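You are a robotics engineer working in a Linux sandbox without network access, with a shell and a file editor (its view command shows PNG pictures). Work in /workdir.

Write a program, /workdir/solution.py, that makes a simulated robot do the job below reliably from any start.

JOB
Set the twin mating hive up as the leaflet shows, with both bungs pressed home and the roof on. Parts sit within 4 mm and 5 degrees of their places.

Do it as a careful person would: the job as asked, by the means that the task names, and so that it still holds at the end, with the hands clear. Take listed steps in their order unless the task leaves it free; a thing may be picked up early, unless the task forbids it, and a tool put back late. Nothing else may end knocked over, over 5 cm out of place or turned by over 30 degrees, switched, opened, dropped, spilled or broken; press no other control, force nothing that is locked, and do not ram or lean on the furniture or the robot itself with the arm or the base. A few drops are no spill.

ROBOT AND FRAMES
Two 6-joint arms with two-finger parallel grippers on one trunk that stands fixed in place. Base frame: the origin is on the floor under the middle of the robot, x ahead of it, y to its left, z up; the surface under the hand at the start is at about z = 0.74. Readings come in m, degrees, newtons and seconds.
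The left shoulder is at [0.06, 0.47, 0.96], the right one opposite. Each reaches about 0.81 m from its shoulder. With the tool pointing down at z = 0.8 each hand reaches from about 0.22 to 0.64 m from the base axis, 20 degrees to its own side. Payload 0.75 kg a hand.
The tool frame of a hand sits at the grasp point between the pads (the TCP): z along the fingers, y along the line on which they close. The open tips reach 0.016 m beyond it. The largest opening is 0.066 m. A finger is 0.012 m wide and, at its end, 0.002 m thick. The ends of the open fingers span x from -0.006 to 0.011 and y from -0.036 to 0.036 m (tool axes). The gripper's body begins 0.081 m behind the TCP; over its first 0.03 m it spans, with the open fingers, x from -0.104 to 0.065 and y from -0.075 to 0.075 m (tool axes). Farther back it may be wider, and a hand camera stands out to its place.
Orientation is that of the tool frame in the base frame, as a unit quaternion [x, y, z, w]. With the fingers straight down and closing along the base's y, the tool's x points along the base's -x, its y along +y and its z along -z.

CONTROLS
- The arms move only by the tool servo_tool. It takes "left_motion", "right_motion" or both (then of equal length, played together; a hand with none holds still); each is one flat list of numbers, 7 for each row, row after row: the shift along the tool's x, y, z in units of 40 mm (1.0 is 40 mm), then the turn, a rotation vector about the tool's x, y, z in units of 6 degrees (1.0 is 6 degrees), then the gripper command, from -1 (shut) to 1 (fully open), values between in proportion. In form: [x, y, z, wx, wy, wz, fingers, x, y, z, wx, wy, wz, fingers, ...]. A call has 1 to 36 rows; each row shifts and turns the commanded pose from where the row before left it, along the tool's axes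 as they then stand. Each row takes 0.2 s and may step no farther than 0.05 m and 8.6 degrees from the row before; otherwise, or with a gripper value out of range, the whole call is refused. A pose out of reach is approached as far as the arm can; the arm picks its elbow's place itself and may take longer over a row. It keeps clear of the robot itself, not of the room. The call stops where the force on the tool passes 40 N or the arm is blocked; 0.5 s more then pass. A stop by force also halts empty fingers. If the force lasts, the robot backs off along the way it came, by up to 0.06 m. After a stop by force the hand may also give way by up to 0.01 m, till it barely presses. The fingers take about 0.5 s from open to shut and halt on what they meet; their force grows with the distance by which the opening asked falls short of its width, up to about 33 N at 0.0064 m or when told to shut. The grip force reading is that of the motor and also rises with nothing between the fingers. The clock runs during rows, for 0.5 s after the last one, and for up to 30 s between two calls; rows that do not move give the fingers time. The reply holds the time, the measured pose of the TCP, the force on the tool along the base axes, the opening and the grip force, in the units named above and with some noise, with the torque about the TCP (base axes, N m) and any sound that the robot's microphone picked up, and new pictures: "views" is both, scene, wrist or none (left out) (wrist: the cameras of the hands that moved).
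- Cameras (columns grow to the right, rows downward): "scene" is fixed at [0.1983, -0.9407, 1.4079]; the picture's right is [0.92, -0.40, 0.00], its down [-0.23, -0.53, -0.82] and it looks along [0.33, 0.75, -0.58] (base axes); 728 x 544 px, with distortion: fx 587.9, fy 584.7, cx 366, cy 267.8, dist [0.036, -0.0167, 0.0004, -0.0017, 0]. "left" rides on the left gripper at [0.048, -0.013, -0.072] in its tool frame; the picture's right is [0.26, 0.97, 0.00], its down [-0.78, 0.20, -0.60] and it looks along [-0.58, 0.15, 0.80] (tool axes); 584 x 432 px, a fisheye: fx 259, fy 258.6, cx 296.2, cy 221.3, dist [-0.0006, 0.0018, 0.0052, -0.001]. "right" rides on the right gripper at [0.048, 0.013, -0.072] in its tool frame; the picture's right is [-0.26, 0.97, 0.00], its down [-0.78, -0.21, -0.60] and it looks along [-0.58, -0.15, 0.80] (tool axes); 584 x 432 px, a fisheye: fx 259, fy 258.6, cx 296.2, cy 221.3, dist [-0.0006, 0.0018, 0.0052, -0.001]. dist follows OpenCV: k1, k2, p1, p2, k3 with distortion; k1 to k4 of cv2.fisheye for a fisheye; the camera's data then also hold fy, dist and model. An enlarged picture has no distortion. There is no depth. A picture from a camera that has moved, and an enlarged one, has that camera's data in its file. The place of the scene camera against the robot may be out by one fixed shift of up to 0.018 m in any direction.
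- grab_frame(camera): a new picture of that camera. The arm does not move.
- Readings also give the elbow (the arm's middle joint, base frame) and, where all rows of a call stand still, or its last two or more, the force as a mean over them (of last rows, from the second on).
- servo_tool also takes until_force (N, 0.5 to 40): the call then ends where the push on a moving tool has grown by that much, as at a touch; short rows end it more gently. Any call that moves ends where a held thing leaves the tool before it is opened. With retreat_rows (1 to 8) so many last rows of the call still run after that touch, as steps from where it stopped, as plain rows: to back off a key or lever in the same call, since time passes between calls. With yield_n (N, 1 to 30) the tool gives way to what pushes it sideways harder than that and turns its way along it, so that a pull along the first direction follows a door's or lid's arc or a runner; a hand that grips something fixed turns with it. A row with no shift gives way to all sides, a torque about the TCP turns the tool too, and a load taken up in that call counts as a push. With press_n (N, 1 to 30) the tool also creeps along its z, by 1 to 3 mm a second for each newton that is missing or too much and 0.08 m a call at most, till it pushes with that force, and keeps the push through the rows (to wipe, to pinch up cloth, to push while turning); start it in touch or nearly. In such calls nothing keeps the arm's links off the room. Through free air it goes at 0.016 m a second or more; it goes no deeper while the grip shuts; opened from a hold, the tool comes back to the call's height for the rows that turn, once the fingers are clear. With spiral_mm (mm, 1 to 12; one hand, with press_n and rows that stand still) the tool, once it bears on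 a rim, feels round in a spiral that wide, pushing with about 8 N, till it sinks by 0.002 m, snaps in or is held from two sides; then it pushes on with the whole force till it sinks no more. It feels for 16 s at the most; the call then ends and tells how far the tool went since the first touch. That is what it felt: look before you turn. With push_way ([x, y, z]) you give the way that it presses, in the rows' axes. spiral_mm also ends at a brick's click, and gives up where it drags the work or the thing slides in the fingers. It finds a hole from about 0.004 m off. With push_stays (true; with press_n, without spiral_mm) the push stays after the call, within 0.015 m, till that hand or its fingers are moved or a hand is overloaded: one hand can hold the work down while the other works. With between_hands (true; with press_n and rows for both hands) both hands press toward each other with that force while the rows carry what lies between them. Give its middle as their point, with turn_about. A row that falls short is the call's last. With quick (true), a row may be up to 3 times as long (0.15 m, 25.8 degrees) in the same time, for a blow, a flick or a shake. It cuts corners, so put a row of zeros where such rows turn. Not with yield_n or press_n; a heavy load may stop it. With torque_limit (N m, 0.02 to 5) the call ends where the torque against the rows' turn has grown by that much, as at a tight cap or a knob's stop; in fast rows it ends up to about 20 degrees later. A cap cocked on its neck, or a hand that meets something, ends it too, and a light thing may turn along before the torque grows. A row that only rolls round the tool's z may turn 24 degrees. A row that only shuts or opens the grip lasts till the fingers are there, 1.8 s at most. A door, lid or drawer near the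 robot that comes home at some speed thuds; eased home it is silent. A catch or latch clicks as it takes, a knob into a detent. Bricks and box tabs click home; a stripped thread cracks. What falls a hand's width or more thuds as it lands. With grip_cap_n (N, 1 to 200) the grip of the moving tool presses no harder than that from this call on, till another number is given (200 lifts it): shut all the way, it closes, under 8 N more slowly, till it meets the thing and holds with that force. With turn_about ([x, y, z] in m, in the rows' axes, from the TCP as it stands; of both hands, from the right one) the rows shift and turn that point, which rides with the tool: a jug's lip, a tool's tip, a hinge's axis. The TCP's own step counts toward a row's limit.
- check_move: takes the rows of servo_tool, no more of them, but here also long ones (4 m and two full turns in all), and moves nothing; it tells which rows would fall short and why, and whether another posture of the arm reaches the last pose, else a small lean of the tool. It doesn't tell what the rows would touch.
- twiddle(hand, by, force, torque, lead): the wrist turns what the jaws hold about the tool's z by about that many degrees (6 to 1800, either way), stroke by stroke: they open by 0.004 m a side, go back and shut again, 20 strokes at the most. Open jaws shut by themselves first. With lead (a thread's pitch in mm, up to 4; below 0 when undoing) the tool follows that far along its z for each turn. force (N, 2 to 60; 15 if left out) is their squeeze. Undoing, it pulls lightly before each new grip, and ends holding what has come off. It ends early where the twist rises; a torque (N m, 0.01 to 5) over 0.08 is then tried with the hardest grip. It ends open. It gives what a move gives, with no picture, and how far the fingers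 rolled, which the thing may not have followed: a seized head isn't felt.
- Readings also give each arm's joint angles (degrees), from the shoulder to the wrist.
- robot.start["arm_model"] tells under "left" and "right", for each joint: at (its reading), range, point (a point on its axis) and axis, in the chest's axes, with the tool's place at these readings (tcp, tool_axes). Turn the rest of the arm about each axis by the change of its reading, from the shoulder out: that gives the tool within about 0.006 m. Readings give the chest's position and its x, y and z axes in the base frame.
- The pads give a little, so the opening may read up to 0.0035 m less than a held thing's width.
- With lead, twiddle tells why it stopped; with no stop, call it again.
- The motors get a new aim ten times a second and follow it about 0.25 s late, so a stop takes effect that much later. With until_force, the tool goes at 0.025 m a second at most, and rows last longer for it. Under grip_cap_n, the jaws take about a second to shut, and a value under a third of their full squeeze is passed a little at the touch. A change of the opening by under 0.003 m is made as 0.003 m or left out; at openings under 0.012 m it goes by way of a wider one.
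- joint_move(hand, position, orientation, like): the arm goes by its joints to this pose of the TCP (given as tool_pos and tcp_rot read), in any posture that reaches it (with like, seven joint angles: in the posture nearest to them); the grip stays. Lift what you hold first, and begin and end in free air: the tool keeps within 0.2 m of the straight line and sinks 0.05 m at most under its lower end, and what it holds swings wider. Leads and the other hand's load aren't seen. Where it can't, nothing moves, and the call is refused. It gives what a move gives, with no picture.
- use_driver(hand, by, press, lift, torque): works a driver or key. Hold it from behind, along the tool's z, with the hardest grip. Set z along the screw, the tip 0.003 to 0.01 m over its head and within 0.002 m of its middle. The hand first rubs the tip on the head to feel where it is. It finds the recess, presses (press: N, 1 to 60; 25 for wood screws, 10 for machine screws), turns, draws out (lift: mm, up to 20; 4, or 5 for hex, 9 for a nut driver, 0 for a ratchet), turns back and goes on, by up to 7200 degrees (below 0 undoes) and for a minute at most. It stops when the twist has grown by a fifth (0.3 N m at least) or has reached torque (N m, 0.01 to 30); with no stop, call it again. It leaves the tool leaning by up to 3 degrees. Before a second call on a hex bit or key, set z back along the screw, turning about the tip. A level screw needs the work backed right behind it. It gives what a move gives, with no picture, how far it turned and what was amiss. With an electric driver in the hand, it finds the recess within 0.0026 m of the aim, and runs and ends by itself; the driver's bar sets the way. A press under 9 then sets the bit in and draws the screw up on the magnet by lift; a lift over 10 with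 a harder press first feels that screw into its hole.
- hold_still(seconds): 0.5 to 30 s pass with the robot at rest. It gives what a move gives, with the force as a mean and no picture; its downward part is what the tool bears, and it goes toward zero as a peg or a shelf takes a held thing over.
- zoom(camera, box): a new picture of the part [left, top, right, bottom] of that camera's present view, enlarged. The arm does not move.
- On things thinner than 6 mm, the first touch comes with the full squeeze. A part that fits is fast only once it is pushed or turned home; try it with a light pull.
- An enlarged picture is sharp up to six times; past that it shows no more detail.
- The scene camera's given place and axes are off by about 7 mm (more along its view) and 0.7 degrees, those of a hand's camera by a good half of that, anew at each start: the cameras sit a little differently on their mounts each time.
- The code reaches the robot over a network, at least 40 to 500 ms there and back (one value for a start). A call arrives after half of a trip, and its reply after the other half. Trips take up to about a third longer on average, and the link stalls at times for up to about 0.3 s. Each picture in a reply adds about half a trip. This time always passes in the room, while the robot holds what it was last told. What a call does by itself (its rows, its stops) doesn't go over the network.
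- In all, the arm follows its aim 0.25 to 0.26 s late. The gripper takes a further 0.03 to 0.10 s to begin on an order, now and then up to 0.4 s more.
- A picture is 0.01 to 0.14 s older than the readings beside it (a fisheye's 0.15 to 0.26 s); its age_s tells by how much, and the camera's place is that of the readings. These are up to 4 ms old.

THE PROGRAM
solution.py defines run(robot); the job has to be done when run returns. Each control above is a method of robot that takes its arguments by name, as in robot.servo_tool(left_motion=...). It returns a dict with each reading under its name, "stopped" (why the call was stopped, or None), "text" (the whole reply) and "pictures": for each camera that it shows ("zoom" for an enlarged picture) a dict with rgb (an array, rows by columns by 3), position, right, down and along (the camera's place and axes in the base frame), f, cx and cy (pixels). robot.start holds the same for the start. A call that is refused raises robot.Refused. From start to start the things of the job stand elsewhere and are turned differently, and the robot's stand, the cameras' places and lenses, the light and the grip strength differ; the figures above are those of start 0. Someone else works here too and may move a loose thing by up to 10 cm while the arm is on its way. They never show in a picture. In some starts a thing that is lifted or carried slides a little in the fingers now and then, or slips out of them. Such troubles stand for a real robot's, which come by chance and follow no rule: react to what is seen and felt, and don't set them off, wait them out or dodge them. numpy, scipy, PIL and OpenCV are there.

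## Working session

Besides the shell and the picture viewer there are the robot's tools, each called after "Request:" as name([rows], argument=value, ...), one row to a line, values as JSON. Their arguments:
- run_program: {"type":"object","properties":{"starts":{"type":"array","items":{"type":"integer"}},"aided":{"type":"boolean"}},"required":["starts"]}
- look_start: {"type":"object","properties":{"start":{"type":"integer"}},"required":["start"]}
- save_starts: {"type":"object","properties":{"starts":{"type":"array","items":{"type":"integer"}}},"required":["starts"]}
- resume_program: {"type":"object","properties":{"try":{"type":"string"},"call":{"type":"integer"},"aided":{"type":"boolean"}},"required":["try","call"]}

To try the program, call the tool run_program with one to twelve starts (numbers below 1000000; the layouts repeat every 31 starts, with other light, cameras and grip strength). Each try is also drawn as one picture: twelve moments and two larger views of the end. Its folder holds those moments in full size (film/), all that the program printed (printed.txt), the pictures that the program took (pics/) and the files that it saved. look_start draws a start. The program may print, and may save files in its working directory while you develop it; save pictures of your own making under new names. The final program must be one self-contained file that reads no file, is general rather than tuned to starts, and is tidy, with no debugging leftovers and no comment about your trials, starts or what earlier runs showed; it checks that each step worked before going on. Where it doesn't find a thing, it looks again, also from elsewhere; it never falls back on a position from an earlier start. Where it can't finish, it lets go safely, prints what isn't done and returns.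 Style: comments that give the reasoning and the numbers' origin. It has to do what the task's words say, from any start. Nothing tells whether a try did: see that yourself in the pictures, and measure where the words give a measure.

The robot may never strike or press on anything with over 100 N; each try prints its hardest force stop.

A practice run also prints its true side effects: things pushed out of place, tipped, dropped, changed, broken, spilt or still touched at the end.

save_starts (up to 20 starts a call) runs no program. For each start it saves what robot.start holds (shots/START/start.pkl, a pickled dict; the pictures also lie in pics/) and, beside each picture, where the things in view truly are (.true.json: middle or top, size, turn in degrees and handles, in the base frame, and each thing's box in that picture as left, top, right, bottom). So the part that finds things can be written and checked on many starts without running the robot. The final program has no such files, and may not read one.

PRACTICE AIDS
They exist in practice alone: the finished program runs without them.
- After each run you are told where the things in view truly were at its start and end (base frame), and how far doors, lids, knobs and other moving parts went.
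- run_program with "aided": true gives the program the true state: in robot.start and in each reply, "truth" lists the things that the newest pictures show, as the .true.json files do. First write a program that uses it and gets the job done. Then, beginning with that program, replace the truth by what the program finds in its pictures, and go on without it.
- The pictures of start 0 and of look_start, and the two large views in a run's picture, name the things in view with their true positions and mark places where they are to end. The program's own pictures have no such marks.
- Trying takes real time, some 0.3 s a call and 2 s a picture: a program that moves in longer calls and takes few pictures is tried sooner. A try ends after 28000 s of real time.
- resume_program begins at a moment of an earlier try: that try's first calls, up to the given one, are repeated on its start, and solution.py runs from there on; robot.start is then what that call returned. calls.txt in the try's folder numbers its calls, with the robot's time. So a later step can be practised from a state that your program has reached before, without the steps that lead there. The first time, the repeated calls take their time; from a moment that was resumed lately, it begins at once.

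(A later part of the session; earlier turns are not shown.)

View /workdir/v/a.png

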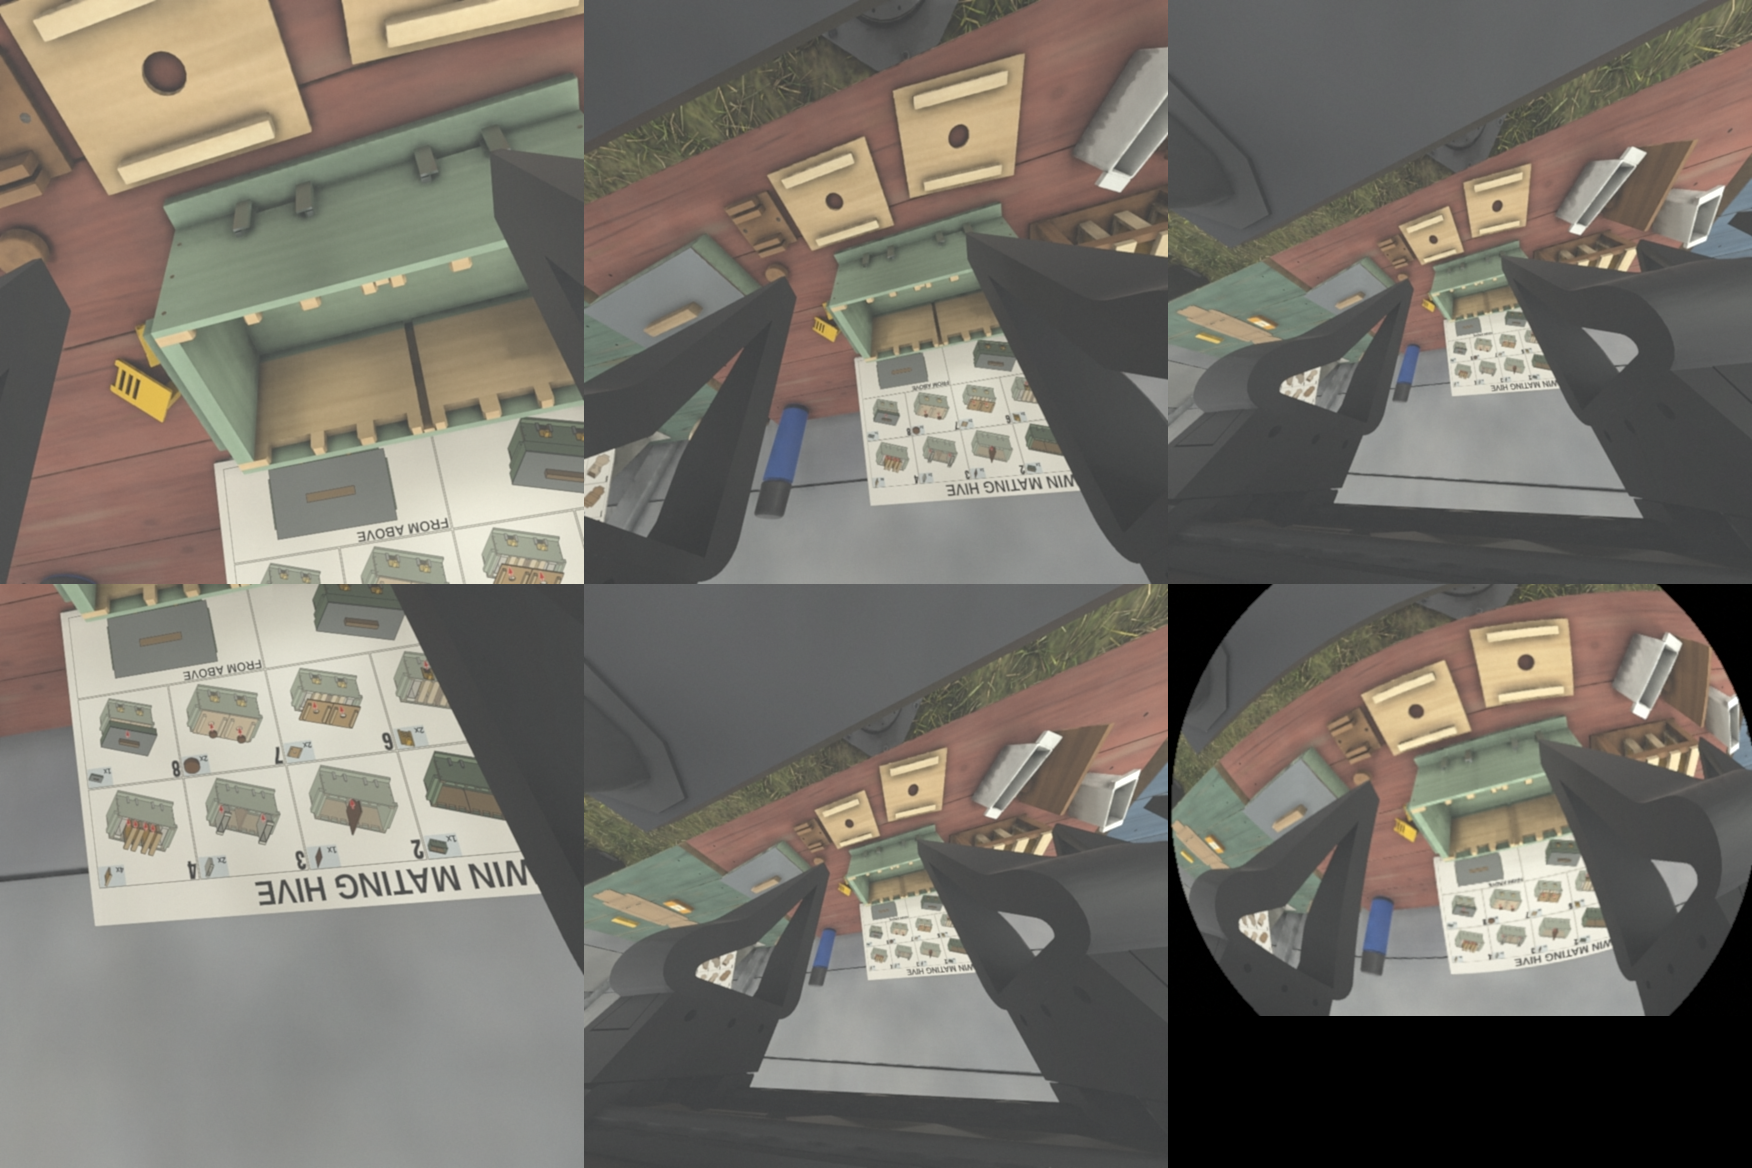

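View /workdir/v/b.png

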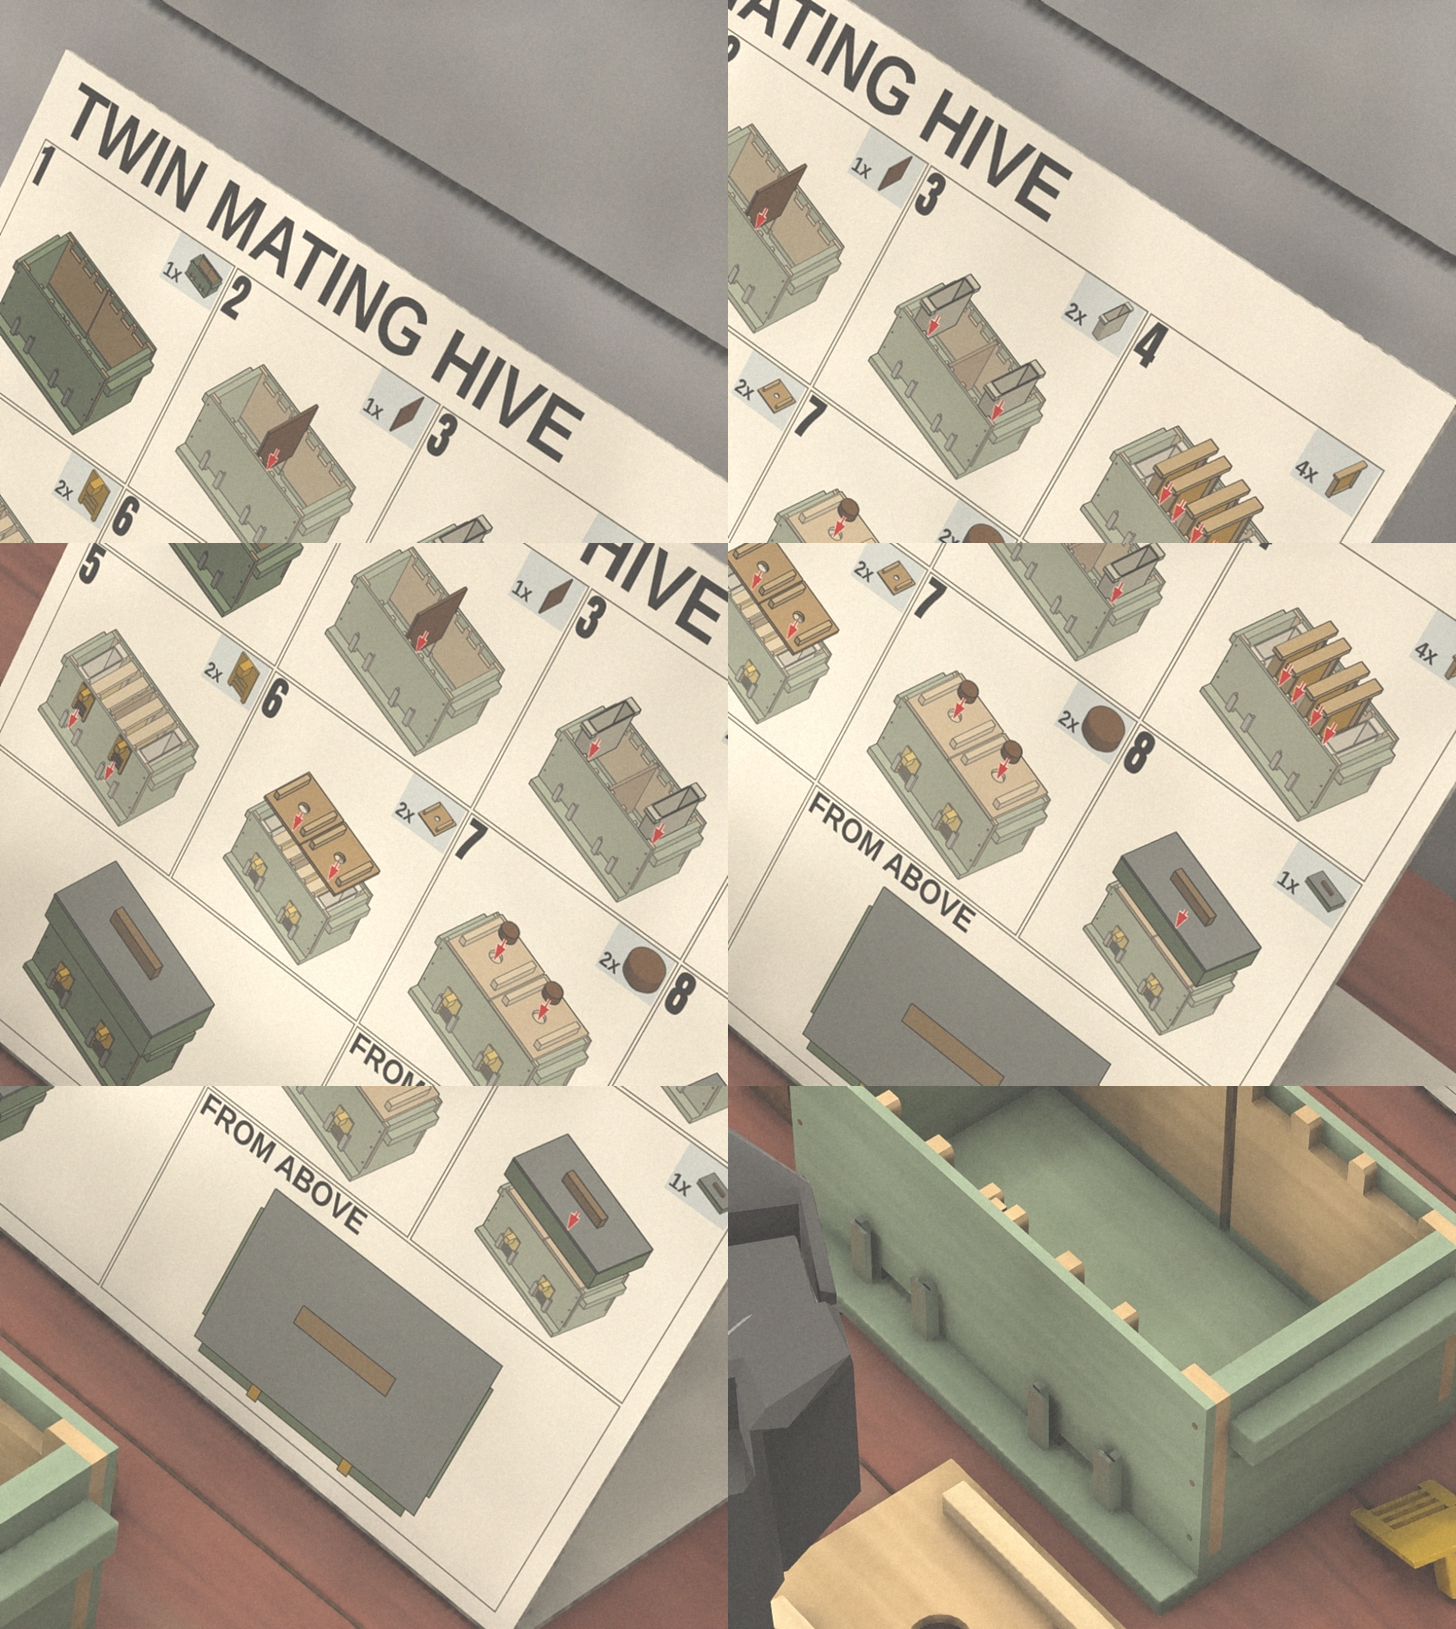

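```bash
mkdir -p /workdir/dev && cd /workdir/dev && cat > kin0.py <<'E'
import numpy as np, pickle, time
from scipy.spatial.transform import Rotation as Rot
def Rz(a): c,s=np.cos(a),np.sin(a); return np.array([[c,-s,0],[s,c,0],[0,0,1.]])
def Ry(a): c,s=np.cos(a),np.sin(a); return np.array([[c,0,s],[0,1,0],[-s,0,c]])
def Rx(a): c,s=np.cos(a),np.sin(a); return np.array([[1,0,0],[0,c,-s],[0,s,c]])
def T(R=np.eye(3),p=(0,0,0)):
    M=np.eye(4);M[:3,:3]=R;M[:3,3]=p;return M
SG={'left':-1,'right':1}
L1,A1,L2,L3=np.hypot(.3,.05955),np.arctan2(.05955,.3),0.3,0.1997
def th(r,h):
    q=np.radians(r[h+'_joint angles']);s=SG[h]
    return np.array([s*q[0],q[1],q[3],s*q[4],q[5],s*q[6]])
def q7(t,h):
    s=SG[h];t=np.degrees(t);return [float(v) for v in (s*t[0],t[1],0,t[2],s*t[3],t[4],s*t[5])]
def fk(t,h):
    S=np.array([.06,-.47*SG[h],.96]);R=Rz(t[0])
    p=S+R@Ry(t[1]+A1)[:,2]*L1;R=R@Ry(t[1]+t[2]);p=p+R[:,2]*L2
    R=R@Rz(t[3])@Ry(t[4])@Rz(t[5]);return T(R,p+R[:,2]*L3)
def ik(M,h):
    S=np.array([.06,-.47*SG[h],.96]);w=M[:3,3]-M[:3,2]*L3-S
    d=np.linalg.norm(w);c=(d*d-L1*L1-L2*L2)/(2*L1*L2)
    if abs(c)>1:return None
    e=np.arccos(c);t0=np.arctan2(w[1],w[0])
    t1=np.arctan2(np.hypot(w[0],w[1]),w[2])-np.arctan2(L2*np.sin(e),L1+L2*np.cos(e))-A1;t2=e+A1
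    W=(Rz(t0)@Ry(t1+t2)).T@M[:3,:3]
    return np.array([t0,t1,t2,np.arctan2(W[1,2],W[0,2]),np.arccos(W[2,2]),np.arctan2(W[2,1],-W[2,0])])
def pose(r,h): return T(Rot.from_quat(r[h+'_tcp_rot']).as_matrix(),r[h+'_tool_pos'])
def rows(path,g):
    out=[]
    for A,B in zip(path[:-1],path[1:]):
        D=np.linalg.inv(A)@B
        out.append(list(D[:3,3]/.04)+list(np.degrees(Rot.from_matrix(D[:3,:3]).as_rotvec())/6)+[g])
    return out
class Bot:
    def __init__(s,robot):
        s.robot=robot;s.r=robot.start;s.cmd={h:pose(s.r,h) for h in SG};s.g={h:1. for h in SG};s.log=[];s.pics=[]
    def play(s,h,path,**k):
        R=rows([s.cmd[h]]+path,s.g[h])
        for i in range(0,len(R),36):
            s.r=s.robot.servo_tool(**{h+'_motion':[float(x) for r in R[i:i+36] for x in r]},**k)
            if s.r['stopped']:print('STOP',s.r['stopped']);break
        s.cmd[h]=path[-1];s.log.append((h,path[-1],{k:v for k,v in s.r.items() if k!='pictures'}))
    def joint(s,h,t1,**k):
        t0=ik(s.cmd[h],h);n=2
        while True:
            path=[fk(t0+(t1-t0)*u,h) for u in np.linspace(0,1,n+1)]
            R=np.array(rows(path,0))
            if np.linalg.norm(R[:,:3],axis=1).max()<1.1 and np.linalg.norm(R[:,3:6],axis=1).max()<1.35:break
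            n+=1
        s.play(h,path[1:]+[path[-1]],**k)
    def line(s,h,M,step=.03,**k):
        A=s.cmd[h];rv=Rot.from_matrix(A[:3,:3].T@M[:3,:3]).as_rotvec()
        n=max(1,int(np.ceil(max(np.linalg.norm(M[:3,3]-A[:3,3])/step,np.degrees(np.linalg.norm(rv))/7))))
        s.play(h,[T(A[:3,:3]@Rot.from_rotvec(rv*u).as_matrix(),A[:3,3]+u*(M[:3,3]-A[:3,3])) for u in np.linspace(0,1,n+1)[1:]],**k)
    def pic(s,cam,box=None,tag=''):
        if box is None: r=s.robot.grab_frame(camera=cam);p=r['pictures'][cam]
        else: r=s.robot.zoom(camera=cam,box=[int(round(b)) for b in box]);p=r['pictures']['zoom']
        p=dict(p);p.update(cam=cam,box=box,tag=tag,truth=r.get('truth'),r={k:v for k,v in s.r.items() if k!='pictures'});s.pics.append(p);return p
    def save(s): pickle.dump((s.log,s.pics),open('data.pkl','wb'))
def proj0(p,X):
    c=(np.asarray(X)-p['position'])@np.array([p['right'],p['down'],p['along']]).T
    return np.stack([p['cx']+p['f']*c[...,0]/c[...,2],p['cy']+p['f']*c[...,1]/c[...,2]],-1),c[...,2]
def look(h,target,dist,az,el,roll=0):
    """tool pose whose camera looks at target from direction az/el (deg)"""
    s=SG[h];Rc=np.array([[-.26*s,.97,0],[-.78,-.205*s,-.6],[-.58,-.15*s,.8]]).T
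    Rc=Rot.from_matrix(Rc).as_matrix();C=T(Rc,[.048,.013*s,-.072])
    az,el=np.radians([az,el]);d=np.array([np.cos(az)*np.cos(el),np.sin(az)*np.cos(el),-np.sin(el)])
    right=np.array([-np.sin(az),np.cos(az),0]);R=np.stack([right,np.cross(d,right),d],1)@Rz(np.radians(roll))
    return T(R,np.asarray(target)-d*dist)@np.linalg.inv(C)
E
cd /workdir; python3 - <<'E'
import sys;sys.path.insert(0,'dev')
from kin0 import *
import pickle
for s in range(0,20,3):
    r=pickle.load(open(f'shots/{s}/start.pkl','rb'))
    for h in SG:
        t=th(r,h);M=fk(t,h);P=pose(r,h)
        print(s,h,np.round((M-P)[:3,3]*1000,1),np.round(np.degrees(Rot.from_matrix(M[:3,:3].T@P[:3,:3]).as_rotvec()),2),np.round(np.degrees(ik(P,h)-t),2),r[h+'_tool_pos'],r[h+'_tcp_rot'],r['chest position'])
E
cat > solution.py <<'E'
import sys;sys.path.insert(0,'/workdir/dev')
from kin0 import *
def run(robot):
    b=Bot(robot)
    for h in SG: b.joint(h,np.radians([-70*SG[h],-20,110,0,70,0]))
    p=b.pic('scene')
    for t in p['truth']:
        uv,z=proj0(p,t['centre']);rad=max(np.linalg.norm(t['size'])/2*p['f']/z*1.15,45)
        if t['name']=='mini frame' and abs(t['centre'][1]*1000%50-11)>1.5:continue
        if t['name']=='mini frame':rad*=1.6
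        b.pic('scene',[uv[0]-rad*4/3,uv[1]-rad,uv[0]+rad*4/3,uv[1]+rad],t['name'])
    b.save()
E
```

```text
0 left [-0.2  0.  -0.1] [ 0.07 -0.14 -0.07] [-0.02 -0.08  0.1   0.09 -0.15 -0.08] [0.2789, 0.0754, 1.0728] [0.002, 1.0, 0.007, -0.003] [0.0001, 0.0, 0.96]
0 right [ 0.1  0.  -0. ] [ 0.01 -0.16 -0.02] [ 0.07 -0.07  0.09 -0.15 -0.1   0.04] [0.2675, -0.1077, 1.074] [-0.003, 1.0, -0.006, -0.004] [0.0001, 0.0, 0.96]
3 left [ 0.2 -0.2  0. ] [-0.08 -0.06 -0.  ] [-0.04 -0.06  0.07  0.09 -0.04 -0.05] [0.3808, 0.3708, 1.0289] [0.0, 1.0, 0.003, -0.007] [0.0, -0.0001, 0.9601]
3 right [-0.4  0.3 -0.1] [ 0.05 -0.09 -0.03] [-0.02 -0.01 -0.   -0.1  -0.   -0.06] [0.3455, -0.0685, 1.0227] [-0.003, 1.0, -0.007, -0.005] [0.0, -0.0001, 0.9601]
6 left [ 0.2  0.1 -0.4] [ 0.11 -0.12 -0.09] [-0.05 -0.13  0.09  0.02 -0.12 -0.13] [0.3014, 0.185, 1.0811] [0.001, 1.0, 0.005, -0.004] [-0.0001, 0.0001, 0.9601]
6 right [-0.  -0.4  0.1] [-0.03 -0.08 -0.06] [ 0.05  0.02 -0.02 -0.05 -0.07 -0.01] [0.3389, -0.0968, 0.9885] [-0.004, 1.0, -0.006, -0.004] [-0.0001, 0.0001, 0.9601]
9 left [-0.1  0.1 -0.4] [ 0.06 -0.05 -0.06] [ 0.   -0.02 -0.05 -0.01 -0.01 -0.06] [0.3069, 0.1763, 1.0869] [0.002, 1.0, 0.006, -0.004] [-0.0001, 0.0, 0.9599]
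9 right [ 0.3 -0.5 -0.5] [-0.04 -0.08 -0.04] [ 0.08  0.02 -0.14 -0.05  0.04  0.03] [0.2787, -0.0745, 1.059] [-0.003, 1.0, -0.008, -0.004] [-0.0001, 0.0, 0.9599]
12 left [ 0.  -0.2 -0.2] [ 0.   -0.12 -0.09] [-0.03 -0.08  0.07  0.09 -0.07 -0.11] [0.305, 0.1792, 1.078] [0.001, 1.0, 0.006, -0.004] [0.0, -0.0, 0.9602]
12 right [ 0.2 -0.3  0.1] [-0.01 -0.04 -0.03] [ 0.06  0.01  0.01 -0.03 -0.05  0.02] [0.2809, -0.0641, 1.0601] [-0.002, 1.0, -0.006, -0.003] [0.0, -0.0, 0.9602]
15 left [-0.3  0.2  0.2] [ 0.   -0.12 -0.09] [-0.03  0.    0.04  0.07 -0.13 -0.11] [0.3507, 0.227, 1.0817] [0.001, 1.0, 0.005, -0.005] [0.0, 0.0002, 0.96]
15 right [0.1 0.  0.6] [-0.01 -0.01  0.07] [ 0.01 -0.03  0.16  0.   -0.15  0.08] [0.3456, -0.065, 0.9882] [-0.002, 1.0, -0.007, -0.005] [0.0, 0.0002, 0.96]
18 left [-0.1 -0.6  0.1] [-0.07 -0.01 -0.2 ] [ 0.07 -0.01  0.03  0.07  0.   -0.14] [0.3735, 0.3205, 1.026] [0.0, 1.0, 0.004, -0.007] [-0.0, -0.0001, 0.9601]
18 right [-0.3 -0.1 -0.7] [ 0.01 -0.16 -0.04] [ 0.02 -0.   -0.12 -0.14  0.04 -0.03] [0.35, -0.0405, 0.9883] [-0.003, 1.0, -0.008, -0.004] [-0.0, -0.0001, 0.9601]
```

Request:
run_program(starts=[12,8,0,3], aided=true)

```text
start 12: the program crashed; ended at 12 s after 10 calls; force stops 0; side effects: none; picture: runs/005_start12/film.png
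truly, at the start (base frame, m): twin mating hive middle [0.507, -0.05, 0.797], turned -91.0 degrees; divider middle [0.355, 0.302, 0.8], turned 0.0 degrees; mini frame middle [0.53, 0.307, 0.799], turned 0.0 degrees; mini frame middle [0.53, 0.259, 0.799], turned 0.0 degrees; mini frame middle [0.53, 0.211, 0.799], turned 0.0 degrees; mini frame middle [0.53, 0.163, 0.799], turned 0.0 degrees; mini feeder middle [0.337, 0.175, 0.78], turned -173.0 degrees; queen guard slide middle [0.289, -0.255, 0.775], turned -90.0 degrees; inner cover middle [0.307, 0.05, 0.752], turned 6.0 degrees; mini feeder middle [0.321, 0.36, 0.78], turned -163.0 degrees; queen guard slide middle [0.42, -0.242, 0.744], turned 58.0 degrees; inner cover middle [0.328, -0.126, 0.752], turned 4.0 degrees; mating hive roof middle [0.43, -0.473, 0.775], turned 121.0 degrees; cork bung middle [0.536, -0.249, 0.749], turned -146.0 degrees; cork bung middle [0.61, -0.25, 0.749], turned -47.0 degrees
truly, at the end (base frame, m): twin mating hive middle [0.507, -0.05, 0.797], turned -91.0 degrees; divider middle [0.355, 0.302, 0.8], turned 0.0 degrees; mini frame middle [0.53, 0.307, 0.799], turned 0.0 degrees; mini frame middle [0.53, 0.259, 0.799], turned 0.0 degrees; mini frame middle [0.53, 0.211, 0.799], turned 0.0 degrees; mini frame middle [0.53, 0.163, 0.799], turned 0.0 degrees; mini feeder middle [0.337, 0.175, 0.78], turned -173.0 degrees; queen guard slide middle [0.289, -0.255, 0.775], turned -90.0 degrees; inner cover middle [0.307, 0.05, 0.752], turned 6.0 degrees; mini feeder middle [0.321, 0.36, 0.78], turned -163.0 degrees; queen guard slide middle [0.42, -0.242, 0.744], turned 58.0 degrees; inner cover middle [0.328, -0.126, 0.752], turned 4.0 degrees; mating hive roof middle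 [0.43, -0.473, 0.775], turned 121.0 degrees; comb section middle [0.319, 0.972, 0.794], turned -89.0 degrees; comb section middle [0.401, 0.972, 0.794], turned -90.0 degrees
Traceback (most recent call last):
  File "solution.py", line 11, in run
    b.pic('scene',[uv[0]-rad*4/3,uv[1]-rad,uv[0]+rad*4/3,uv[1]+rad],t['name'])
    ~~~~~^^^^^^^^^^^^^^^^^^^^^^^^^^^^^^^^^^^^^^^^^^^^^^^^^^^^^^^^^^^^^^^^^^^^^
  File "/workdir/dev/kin0.py", line 57, in pic
    else: r=s.robot.zoom(camera=cam,box=[int(round(b)) for b in box]);p=r['pictures']['zoom']
            ~~~~~~~~~~~~^^^^^^^^^^^^^^^^^^^^^^^^^^^^^^^^^^^^^^^^^^^^^
Refused: 553 is not a number from 0 to 544

start 8: the program crashed; ended at 12 s after 13 calls; force stops 0; side effects: none; picture: runs/005_start8/film.png
truly, at the start (base frame, m): twin mating hive middle [0.505, 0.013, 0.797], turned -89.0 degrees; divider middle [0.355, 0.352, 0.8], turned 0.0 degrees; mini frame middle [0.53, 0.357, 0.799], turned 0.0 degrees; mini frame middle [0.53, 0.309, 0.799], turned 0.0 degrees; mini frame middle [0.53, 0.261, 0.799], turned 0.0 degrees; mini frame middle [0.53, 0.213, 0.799], turned 0.0 degrees; mini feeder middle [0.377, 0.255, 0.78], turned 135.0 degrees; queen guard slide middle [0.446, -0.255, 0.744], turned 53.0 degrees; inner cover middle [0.328, 0.08, 0.752], turned 2.0 degrees; mini feeder middle [0.483, 0.439, 0.78], turned -38.0 degrees; queen guard slide middle [0.633, -0.123, 0.744], turned 12.0 degrees; inner cover middle [0.31, -0.09, 0.752], turned 5.0 degrees; mating hive roof middle [0.401, -0.425, 0.775], turned 171.0 degrees; cork bung middle [0.454, -0.195, 0.749], turned 180.0 degrees; cork bung middle [0.713, -0.228, 0.749], turned -7.0 degrees
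truly, at the end (base frame, m): twin mating hive middle [0.505, 0.013, 0.797], turned -89.0 degrees; divider middle [0.355, 0.352, 0.8], turned 0.0 degrees; mini frame middle [0.53, 0.357, 0.799], turned 0.0 degrees; mini frame middle [0.53, 0.309, 0.799], turned 0.0 degrees; mini frame middle [0.53, 0.261, 0.799], turned 0.0 degrees; mini frame middle [0.53, 0.213, 0.799], turned 0.0 degrees; mini feeder middle [0.377, 0.255, 0.78], turned 135.0 degrees; queen guard slide middle [0.446, -0.255, 0.744], turned 53.0 degrees; inner cover middle [0.328, 0.08, 0.752], turned 2.0 degrees; mini feeder middle [0.483, 0.439, 0.78], turned -38.0 degrees; queen guard slide middle [0.633, -0.123, 0.744], turned 12.0 degrees; inner cover middle [0.31, -0.09, 0.752], turned 5.0 degrees; mating hive roof middle [0.401, -0.425, 0.775], turned 171.0 degrees; cork bung middle [0.454, -0.195, 0.749], turned 180.0 degrees; cork bung middle [0.713, -0.228, 0.749], turned -7.0 degrees; comb section middle [0.319, 1.022, 0.794], turned -89.0 degrees
Traceback (most recent call last):
  File "solution.py", line 11, in run
    b.pic('scene',[uv[0]-rad*4/3,uv[1]-rad,uv[0]+rad*4/3,uv[1]+rad],t['name'])
    ~~~~~^^^^^^^^^^^^^^^^^^^^^^^^^^^^^^^^^^^^^^^^^^^^^^^^^^^^^^^^^^^^^^^^^^^^^
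  File "/workdir/dev/kin0.py", line 57, in pic
    else: r=s.robot.zoom(camera=cam,box=[int(round(b)) for b in box]);p=r['pictures']['zoom']
            ~~~~~~~~~~~~^^^^^^^^^^^^^^^^^^^^^^^^^^^^^^^^^^^^^^^^^^^^^
Refused: 578 is not a number from 0 to 544

start 0: the program crashed; ended at 19 s after 13 calls; force stops 0; side effects: none; picture: runs/005_start0/film.png
truly, at the start (base frame, m): twin mating hive middle [0.577, -0.148, 0.797], turned -179.0 degrees; divider middle [0.355, 0.252, 0.8], turned 0.0 degrees; mini frame middle [0.53, 0.257, 0.799], turned 0.0 degrees; mini frame middle [0.53, 0.209, 0.799], turned 0.0 degrees; mini frame middle [0.53, 0.161, 0.799], turned 0.0 degrees; mini frame middle [0.53, 0.113, 0.799], turned 0.0 degrees; mini feeder middle [0.525, 0.022, 0.78], turned -8.0 degrees; queen guard slide middle [0.279, -0.362, 0.744], turned -120.0 degrees; inner cover middle [0.343, 0.035, 0.752], turned 10.0 degrees; mini feeder middle [0.373, 0.373, 0.78], turned -30.0 degrees; queen guard slide middle [0.375, -0.311, 0.758], turned 58.0 degrees; inner cover middle [0.324, -0.194, 0.752], turned 1.0 degrees; mating hive roof middle [0.436, -0.508, 0.775], turned 10.0 degrees; cork bung middle [0.563, -0.297, 0.749], turned -156.0 degrees; cork bung middle [0.64, -0.279, 0.749], turned -169.0 degrees
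truly, at the end (base frame, m): twin mating hive middle [0.577, -0.148, 0.797], turned -179.0 degrees; divider middle [0.355, 0.252, 0.8], turned 0.0 degrees; mini frame middle [0.53, 0.257, 0.799], turned 0.0 degrees; mini frame middle [0.53, 0.209, 0.799], turned 0.0 degrees; mini frame middle [0.53, 0.161, 0.799], turned 0.0 degrees; mini frame middle [0.53, 0.113, 0.799], turned 0.0 degrees; mini feeder middle [0.525, 0.022, 0.78], turned -8.0 degrees; queen guard slide middle [0.279, -0.362, 0.744], turned -120.0 degrees; inner cover middle [0.343, 0.035, 0.752], turned 10.0 degrees; mini feeder middle [0.373, 0.373, 0.78], turned -30.0 degrees; queen guard slide middle [0.375, -0.311, 0.758], turned 58.0 degrees; inner cover middle [0.324, -0.194, 0.752], turned 1.0 degrees; mating hive roof middle [0.436, -0.508, 0.775], turned 10.0 degrees; cork bung middle [0.563, -0.297, 0.749], turned -156.0 degrees; cork bung middle [0.64, -0.279, 0.749], turned -169.0 degrees; comb section middle [0.319, 0.922, 0.794], turned -89.0 degrees
Traceback (most recent call last):
  File "solution.py", line 11, in run
    b.pic('scene',[uv[0]-rad*4/3,uv[1]-rad,uv[0]+rad*4/3,uv[1]+rad],t['name'])
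    ~~~~~^^^^^^^^^^^^^^^^^^^^^^^^^^^^^^^^^^^^^^^^^^^^^^^^^^^^^^^^^^^^^^^^^^^^^
  File "/workdir/dev/kin0.py", line 57, in pic
    else: r=s.robot.zoom(camera=cam,box=[int(round(b)) for b in box]);p=r['pictures']['zoom']
            ~~~~~~~~~~~~^^^^^^^^^^^^^^^^^^^^^^^^^^^^^^^^^^^^^^^^^^^^^
Refused: 595 is not a number from 0 to 544

start 3: the program ran to its end; ended at 13 s after 15 calls; force stops 0; side effects: none; picture: runs/005_start3/film.png
truly, at the start (base frame, m): twin mating hive middle [0.621, 0.052, 0.797], turned -76.0 degrees; divider middle [0.405, 0.402, 0.8], turned 0.0 degrees; mini frame middle [0.58, 0.407, 0.799], turned 0.0 degrees; mini frame middle [0.58, 0.359, 0.799], turned 0.0 degrees; mini frame middle [0.58, 0.311, 0.799], turned 0.0 degrees; mini frame middle [0.58, 0.263, 0.799], turned 0.0 degrees; mini feeder middle [0.307, 0.375, 0.78], turned -92.0 degrees; queen guard slide middle [0.318, -0.178, 0.744], turned 11.0 degrees; inner cover middle [0.371, 0.184, 0.752], turned 15.0 degrees; mini feeder middle [0.489, 0.517, 0.78], turned -107.0 degrees; queen guard slide middle [0.375, -0.236, 0.744], turned 152.0 degrees; inner cover middle [0.375, -0.013, 0.752], turned 1.0 degrees; mating hive roof middle [0.596, -0.373, 0.775], turned 121.0 degrees; cork bung middle [0.339, -0.288, 0.749], turned 46.0 degrees; cork bung middle [0.717, -0.166, 0.749], turned 29.0 degrees
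truly, at the end (base frame, m): twin mating hive middle [0.621, 0.052, 0.797], turned -76.0 degrees; divider middle [0.405, 0.402, 0.8], turned 0.0 degrees; mini frame middle [0.58, 0.407, 0.799], turned 0.0 degrees; mini frame middle [0.58, 0.359, 0.799], turned 0.0 degrees; mini frame middle [0.58, 0.311, 0.799], turned 0.0 degrees; mini frame middle [0.58, 0.263, 0.799], turned 0.0 degrees; mini feeder middle [0.307, 0.375, 0.78], turned -92.0 degrees; queen guard slide middle [0.318, -0.178, 0.744], turned 11.0 degrees; inner cover middle [0.371, 0.184, 0.752], turned 15.0 degrees; mini feeder middle [0.489, 0.517, 0.78], turned -107.0 degrees; queen guard slide middle [0.375, -0.236, 0.744], turned 152.0 degrees; inner cover middle [0.375, -0.013, 0.752], turned 1.0 degrees; mating hive roof middle [0.596, -0.373, 0.775], turned 121.0 degrees; cork bung middle [0.339, -0.288, 0.749], turned 46.0 degrees; cork bung middle [0.717, -0.166, 0.749], turned 29.0 degrees
```

```bash
cd /workdir; python3 - <<'E'
s=open('dev/kin0.py').read()
s=s.replace("        else: r=s.robot.zoom(","""        else:
            W,H=(728,544) if cam=='scene' else (584,432);box=np.array(box,float)
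            box[[0,2]]+=max(0,-box[0])-max(0,box[2]-W);box[[1,3]]+=max(0,-box[1])-max(0,box[3]-H);box=np.clip(box,0,[W,H,W,H])
            r=s.robot.zoom(""")
open('dev/kin0.py','w').write(s)
E
cat > solution.py <<'E'
import sys;sys.path.insert(0,'/workdir/dev')
from kin0 import *
def run(robot):
    b=Bot(robot)
    park={h:np.radians([-70*SG[h],-20,110,0,70,0]) for h in SG}
    for h in SG: b.joint(h,park[h])
    p=b.pic('scene');tr=p['truth']
    for t in tr:
        uv,z=proj0(p,t['centre']);rad=max(np.linalg.norm(t['size'])/2*p['f']/z*1.0,45)
        if t['name']=='comb section':continue
        if t['name']=='mini frame' and abs(t['centre'][1]*1000%50-11)>1.5:continue
        if t['name']=='mini frame':rad*=1.6
        b.pic('scene',[uv[0]-rad*4/3,uv[1]-rad,uv[0]+rad*4/3,uv[1]+rad],t['name'])
    hv=np.array([t for t in tr if 'twin' in t['name']][0]['centre'])
    for h in SG:
        s=SG[h]
        for (dist,az,el,roll) in [(.38,30,55,0),(.33,45,50,0),(.33,10,55,0),(.30,60,45,0),(.3,35,35,0),(.33,45,70,0),(.3,80,40,0),(.33,30,55,25),(.33,30,55,-25),(.38,30,55,0)]:
            M=look(h,hv+[0,-.03*s,.03],dist,az*s,el,roll);t=ik(M,h)
            if t is None or M[2,3]<.92 or t[4]>2.1 or abs(t[3])>2.8 or abs(t[5])>2.8: print('skip',h,dist,az,el,M[:3,3],t);continue
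            b.joint(h,t);b.pic(h,[126,20,466,360],'hive')
        if h=='right':
            for k in tr:
                if 'slide' in k['name']:
                    for az in (10,70):
                        M=look(h,k['centre'],.19,az,50);t=ik(M,h)
                        print(M[:3,3],t)
                        up=M.copy();up[2,3]=1.0
                        b.joint(h,ik(up,h));b.line(h,M);b.pic(h,[236,161,356,281],'slide');b.line(h,up)
            M=look(h,hv+[-.08,-.065,-.02],.2,20,45);up=M.copy();up[2,3]=1.0;print(M[:3,3])
            b.joint(h,ik(up,h));b.line(h,M);b.pic(h,[236,161,356,281],'chan');b.line(h,up)
        b.joint(h,park[h])
        for g in (1,0,-1):
            b.g[h]=g;b.play(h,[b.cmd[h]]*4);b.pic(h,[100,60,484,372],'finger')
        b.g[h]=1
    b.save()
E
```

```text
(no output)
```

Request:
run_program(starts=[12,8], aided=true)

```text
start 12: the program ran to its end; ended at 98 s after 83 calls; force stops 0; side effects: none; picture: runs/006_start12/film.png
truly, at the start (base frame, m): twin mating hive middle [0.507, -0.05, 0.797], turned -91.0 degrees; divider middle [0.355, 0.302, 0.8], turned 0.0 degrees; mini frame middle [0.53, 0.307, 0.799], turned 0.0 degrees; mini frame middle [0.53, 0.259, 0.799], turned 0.0 degrees; mini frame middle [0.53, 0.211, 0.799], turned 0.0 degrees; mini frame middle [0.53, 0.163, 0.799], turned 0.0 degrees; mini feeder middle [0.337, 0.175, 0.78], turned -173.0 degrees; queen guard slide middle [0.289, -0.255, 0.775], turned -90.0 degrees; inner cover middle [0.307, 0.05, 0.752], turned 6.0 degrees; mini feeder middle [0.321, 0.36, 0.78], turned -163.0 degrees; queen guard slide middle [0.42, -0.242, 0.744], turned 58.0 degrees; inner cover middle [0.328, -0.126, 0.752], turned 4.0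 degrees; mating hive roof middle [0.43, -0.473, 0.775], turned 121.0 degrees; cork bung middle [0.536, -0.249, 0.749], turned -146.0 degrees; cork bung middle [0.61, -0.25, 0.749], turned -47.0 degrees
truly, at the end (base frame, m): twin mating hive middle [0.507, -0.05, 0.797], turned -91.0 degrees; divider middle [0.355, 0.302, 0.8], turned 0.0 degrees; mini frame middle [0.53, 0.307, 0.799], turned 0.0 degrees; mini frame middle [0.53, 0.259, 0.799], turned 0.0 degrees; mini frame middle [0.53, 0.211, 0.799], turned 0.0 degrees; mini frame middle [0.53, 0.163, 0.799], turned 0.0 degrees; mini feeder middle [0.337, 0.175, 0.78], turned -173.0 degrees; queen guard slide middle [0.289, -0.255, 0.775], turned -90.0 degrees; inner cover middle [0.307, 0.05, 0.752], turned 6.0 degrees; mini feeder middle [0.321, 0.36, 0.78], turned -163.0 degrees; queen guard slide middle [0.42, -0.242, 0.744], turned 58.0 degrees; inner cover middle [0.328, -0.126, 0.752], turned 4.0 degrees; mating hive roof middle [0.43, -0.473, 0.775], turned 121.0 degrees
skip left 0.33 10 55 [0.36745746 0.00496392 1.02384591] None
skip left 0.33 45 70 [0.44645298 0.04104674 1.05382809] None
skip right 0.33 45 70 [ 0.44645298 -0.14104674  1.05382809] None
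[ 0.2217162  -0.26722276  0.85149565] [ 0.92809386 -0.06719794  2.42489091 -0.05855691  0.74384973  0.53714583]
[ 0.26594332 -0.31938086  0.85149565] [ 0.60634907 -0.08307756  2.44353787  0.0478857   0.73464601 -0.90888967]
[ 0.3527162  -0.25422276  0.82049565] [ 0.64999554  0.28286448  2.07075572 -0.0399669   0.73816075  0.24564139]
[ 0.39694332 -0.30638086  0.82049565] [ 0.4308376   0.3139558   2.01866812  0.05726446  0.76905474 -1.08996886]
[ 0.35019578 -0.14333049  0.85431556]

start 8: the program crashed; ended at 77 s after 66 calls; force stops 0; side effects: none; picture: runs/006_start8/film.png
truly, at the start (base frame, m): twin mating hive middle [0.505, 0.013, 0.797], turned -89.0 degrees; divider middle [0.355, 0.352, 0.8], turned 0.0 degrees; mini frame middle [0.53, 0.357, 0.799], turned 0.0 degrees; mini frame middle [0.53, 0.309, 0.799], turned 0.0 degrees; mini frame middle [0.53, 0.261, 0.799], turned 0.0 degrees; mini frame middle [0.53, 0.213, 0.799], turned 0.0 degrees; mini feeder middle [0.377, 0.255, 0.78], turned 135.0 degrees; queen guard slide middle [0.446, -0.255, 0.744], turned 53.0 degrees; inner cover middle [0.328, 0.08, 0.752], turned 2.0 degrees; mini feeder middle [0.483, 0.439, 0.78], turned -38.0 degrees; queen guard slide middle [0.633, -0.123, 0.744], turned 12.0 degrees; inner cover middle [0.31, -0.09, 0.752], turned 5.0 degrees; mating hive roof middle [0.401, -0.425, 0.775], turned 171.0 degrees; cork bung middle [0.454, -0.195, 0.749], turned 180.0 degrees; cork bung middle [0.713, -0.228, 0.749], turned -7.0 degrees
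truly, at the end (base frame, m): twin mating hive middle [0.505, 0.013, 0.797], turned -89.0 degrees; divider middle [0.355, 0.352, 0.8], turned 0.0 degrees; mini frame middle [0.53, 0.357, 0.799], turned 0.0 degrees; mini frame middle [0.53, 0.309, 0.799], turned 0.0 degrees; mini frame middle [0.53, 0.261, 0.799], turned 0.0 degrees; mini frame middle [0.53, 0.213, 0.799], turned 0.0 degrees; mini feeder middle [0.377, 0.255, 0.78], turned 135.0 degrees; queen guard slide middle [0.446, -0.255, 0.744], turned 53.0 degrees; inner cover middle [0.328, 0.08, 0.752], turned 2.0 degrees; mini feeder middle [0.483, 0.439, 0.78], turned -38.0 degrees; queen guard slide middle [0.633, -0.123, 0.744], turned 12.0 degrees; inner cover middle [0.31, -0.09, 0.752], turned 5.0 degrees; mating hive roof middle [0.401, -0.425, 0.775], turned 171.0 degrees; cork bung middle [0.454, -0.195, 0.749], turned 180.0 degrees; cork bung middle [0.713, -0.228, 0.749], turned -7.0 degrees; comb section middle [0.319, 1.022, 0.794], turned -89.0 degrees
skip left 0.33 45 70 [0.44445298 0.10404674 1.05382809] None
skip right 0.33 45 70 [ 0.44445298 -0.07804674  1.05382809] None
[ 0.3787162  -0.26722276  0.82049565] [ 0.57893045  0.31638049  2.01457361 -0.03380366  0.75893374  0.16960718]
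[ 0.42294332 -0.31938086  0.82049565] [ 0.37195315  0.36031547  1.93961973  0.05852364  0.80419294 -1.14830804]
[ 0.5657162  -0.13522276  0.82049565] [ 0.59264751  1.12735654  0.49363572 -0.02409507  1.46896319  0.1612282 ]
Traceback (most recent call last):
  File "solution.py", line 28, in run
    b.joint(h,ik(up,h));b.line(h,M);b.pic(h,[236,161,356,281],'slide');b.line(h,up)
    ~~~~~~~^^^^^^^^^^^^
  File "/workdir/dev/kin0.py", line 46, in joint
    path=[fk(t0+(t1-t0)*u,h) for u in np.linspace(0,1,n+1)]
                 ~~^~~
TypeError: unsupported operand type(s) for -: 'NoneType' and 'float'
```

```bash
cd /workdir; ls -la --time-style=full-iso runs/006_start12/solution.py runs/006_start12/film.png runs/006_start8/solution.py runs/006_start8/film.png; python3 - <<'E'
import pickle,numpy as np
from PIL import Image
log,pics=pickle.load(open('runs/006_start12/data.pkl','rb'))
for i,p in enumerate(pics): print(i,p['cam'],p['tag'],round(p['f']),end=' | ')
def m(idx,out,cols):
    ims=[pics[i]['rgb'] for i in idx];h=max(i.shape[0] for i in ims);w=max(i.shape[1] for i in ims)
    M=np.zeros((h*((len(ims)+cols-1)//cols),w*cols,3),np.uint8)
    for k,i in enumerate(ims):M[k//cols*h:k//cols*h+i.shape[0],k%cols*w:k%cols*w+i.shape[1]]=i
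    Image.fromarray(M).save(out)
m([i for i,p in enumerate(pics) if p['tag'] in('slide','chan')]+[len(pics)-1],'v/a.png',3)
E
```

```text
-rw-r--r-- 1 agent agent 1378523 1970-01-01 00:00:00.000000000 +0000 runs/006_start12/film.png
-rw-r--r-- 1 agent agent    1861 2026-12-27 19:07:25.571762510 +0000 runs/006_start12/solution.py
-rw-r--r-- 1 agent agent 1435383 1970-01-01 00:00:00.000000000 +0000 runs/006_start8/film.png
-rw-r--r-- 1 agent agent    1861 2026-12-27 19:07:26.155866120 +0000 runs/006_start8/solution.py
0 scene  606 | 1 scene twin mating hive 1567 | 2 scene divider 2475 | 3 scene mini frame 1756 | 4 scene mini feeder 2927 | 5 scene queen guard slide 3637 | 6 scene inner cover 2799 | 7 scene mini feeder 2467 | 8 scene queen guard slide 3637 | 9 scene inner cover 3178 | 10 scene mating hive roof 2189 | 11 scene cork bung 3637 | 12 scene cork bung 3640 | 13 left hive 283 | 14 left hive 283 | 15 left hive 283 | 16 left hive 283 | 17 left hive 283 | 18 left hive 283 | 19 left hive 283 | 20 left hive 283 | 21 left finger 265 | 22 left finger 265 | 23 left finger 265 | 24 right hive 283 | 25 right hive 283 | 26 right hive 283 | 27 right hive 283 | 28 right hive 283 | 29 right hive 283 | 30 right hive 283 | 31 right hive 283 | 32 right hive 283 | 33 right slide 1214 | 34 right slide 1214 | 35 right slide 1214 | 36 right slide 1214 | 37 right chan 1214 | 38 right finger 265 | 39 right finger 265 | 40 right finger 265 | 
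```

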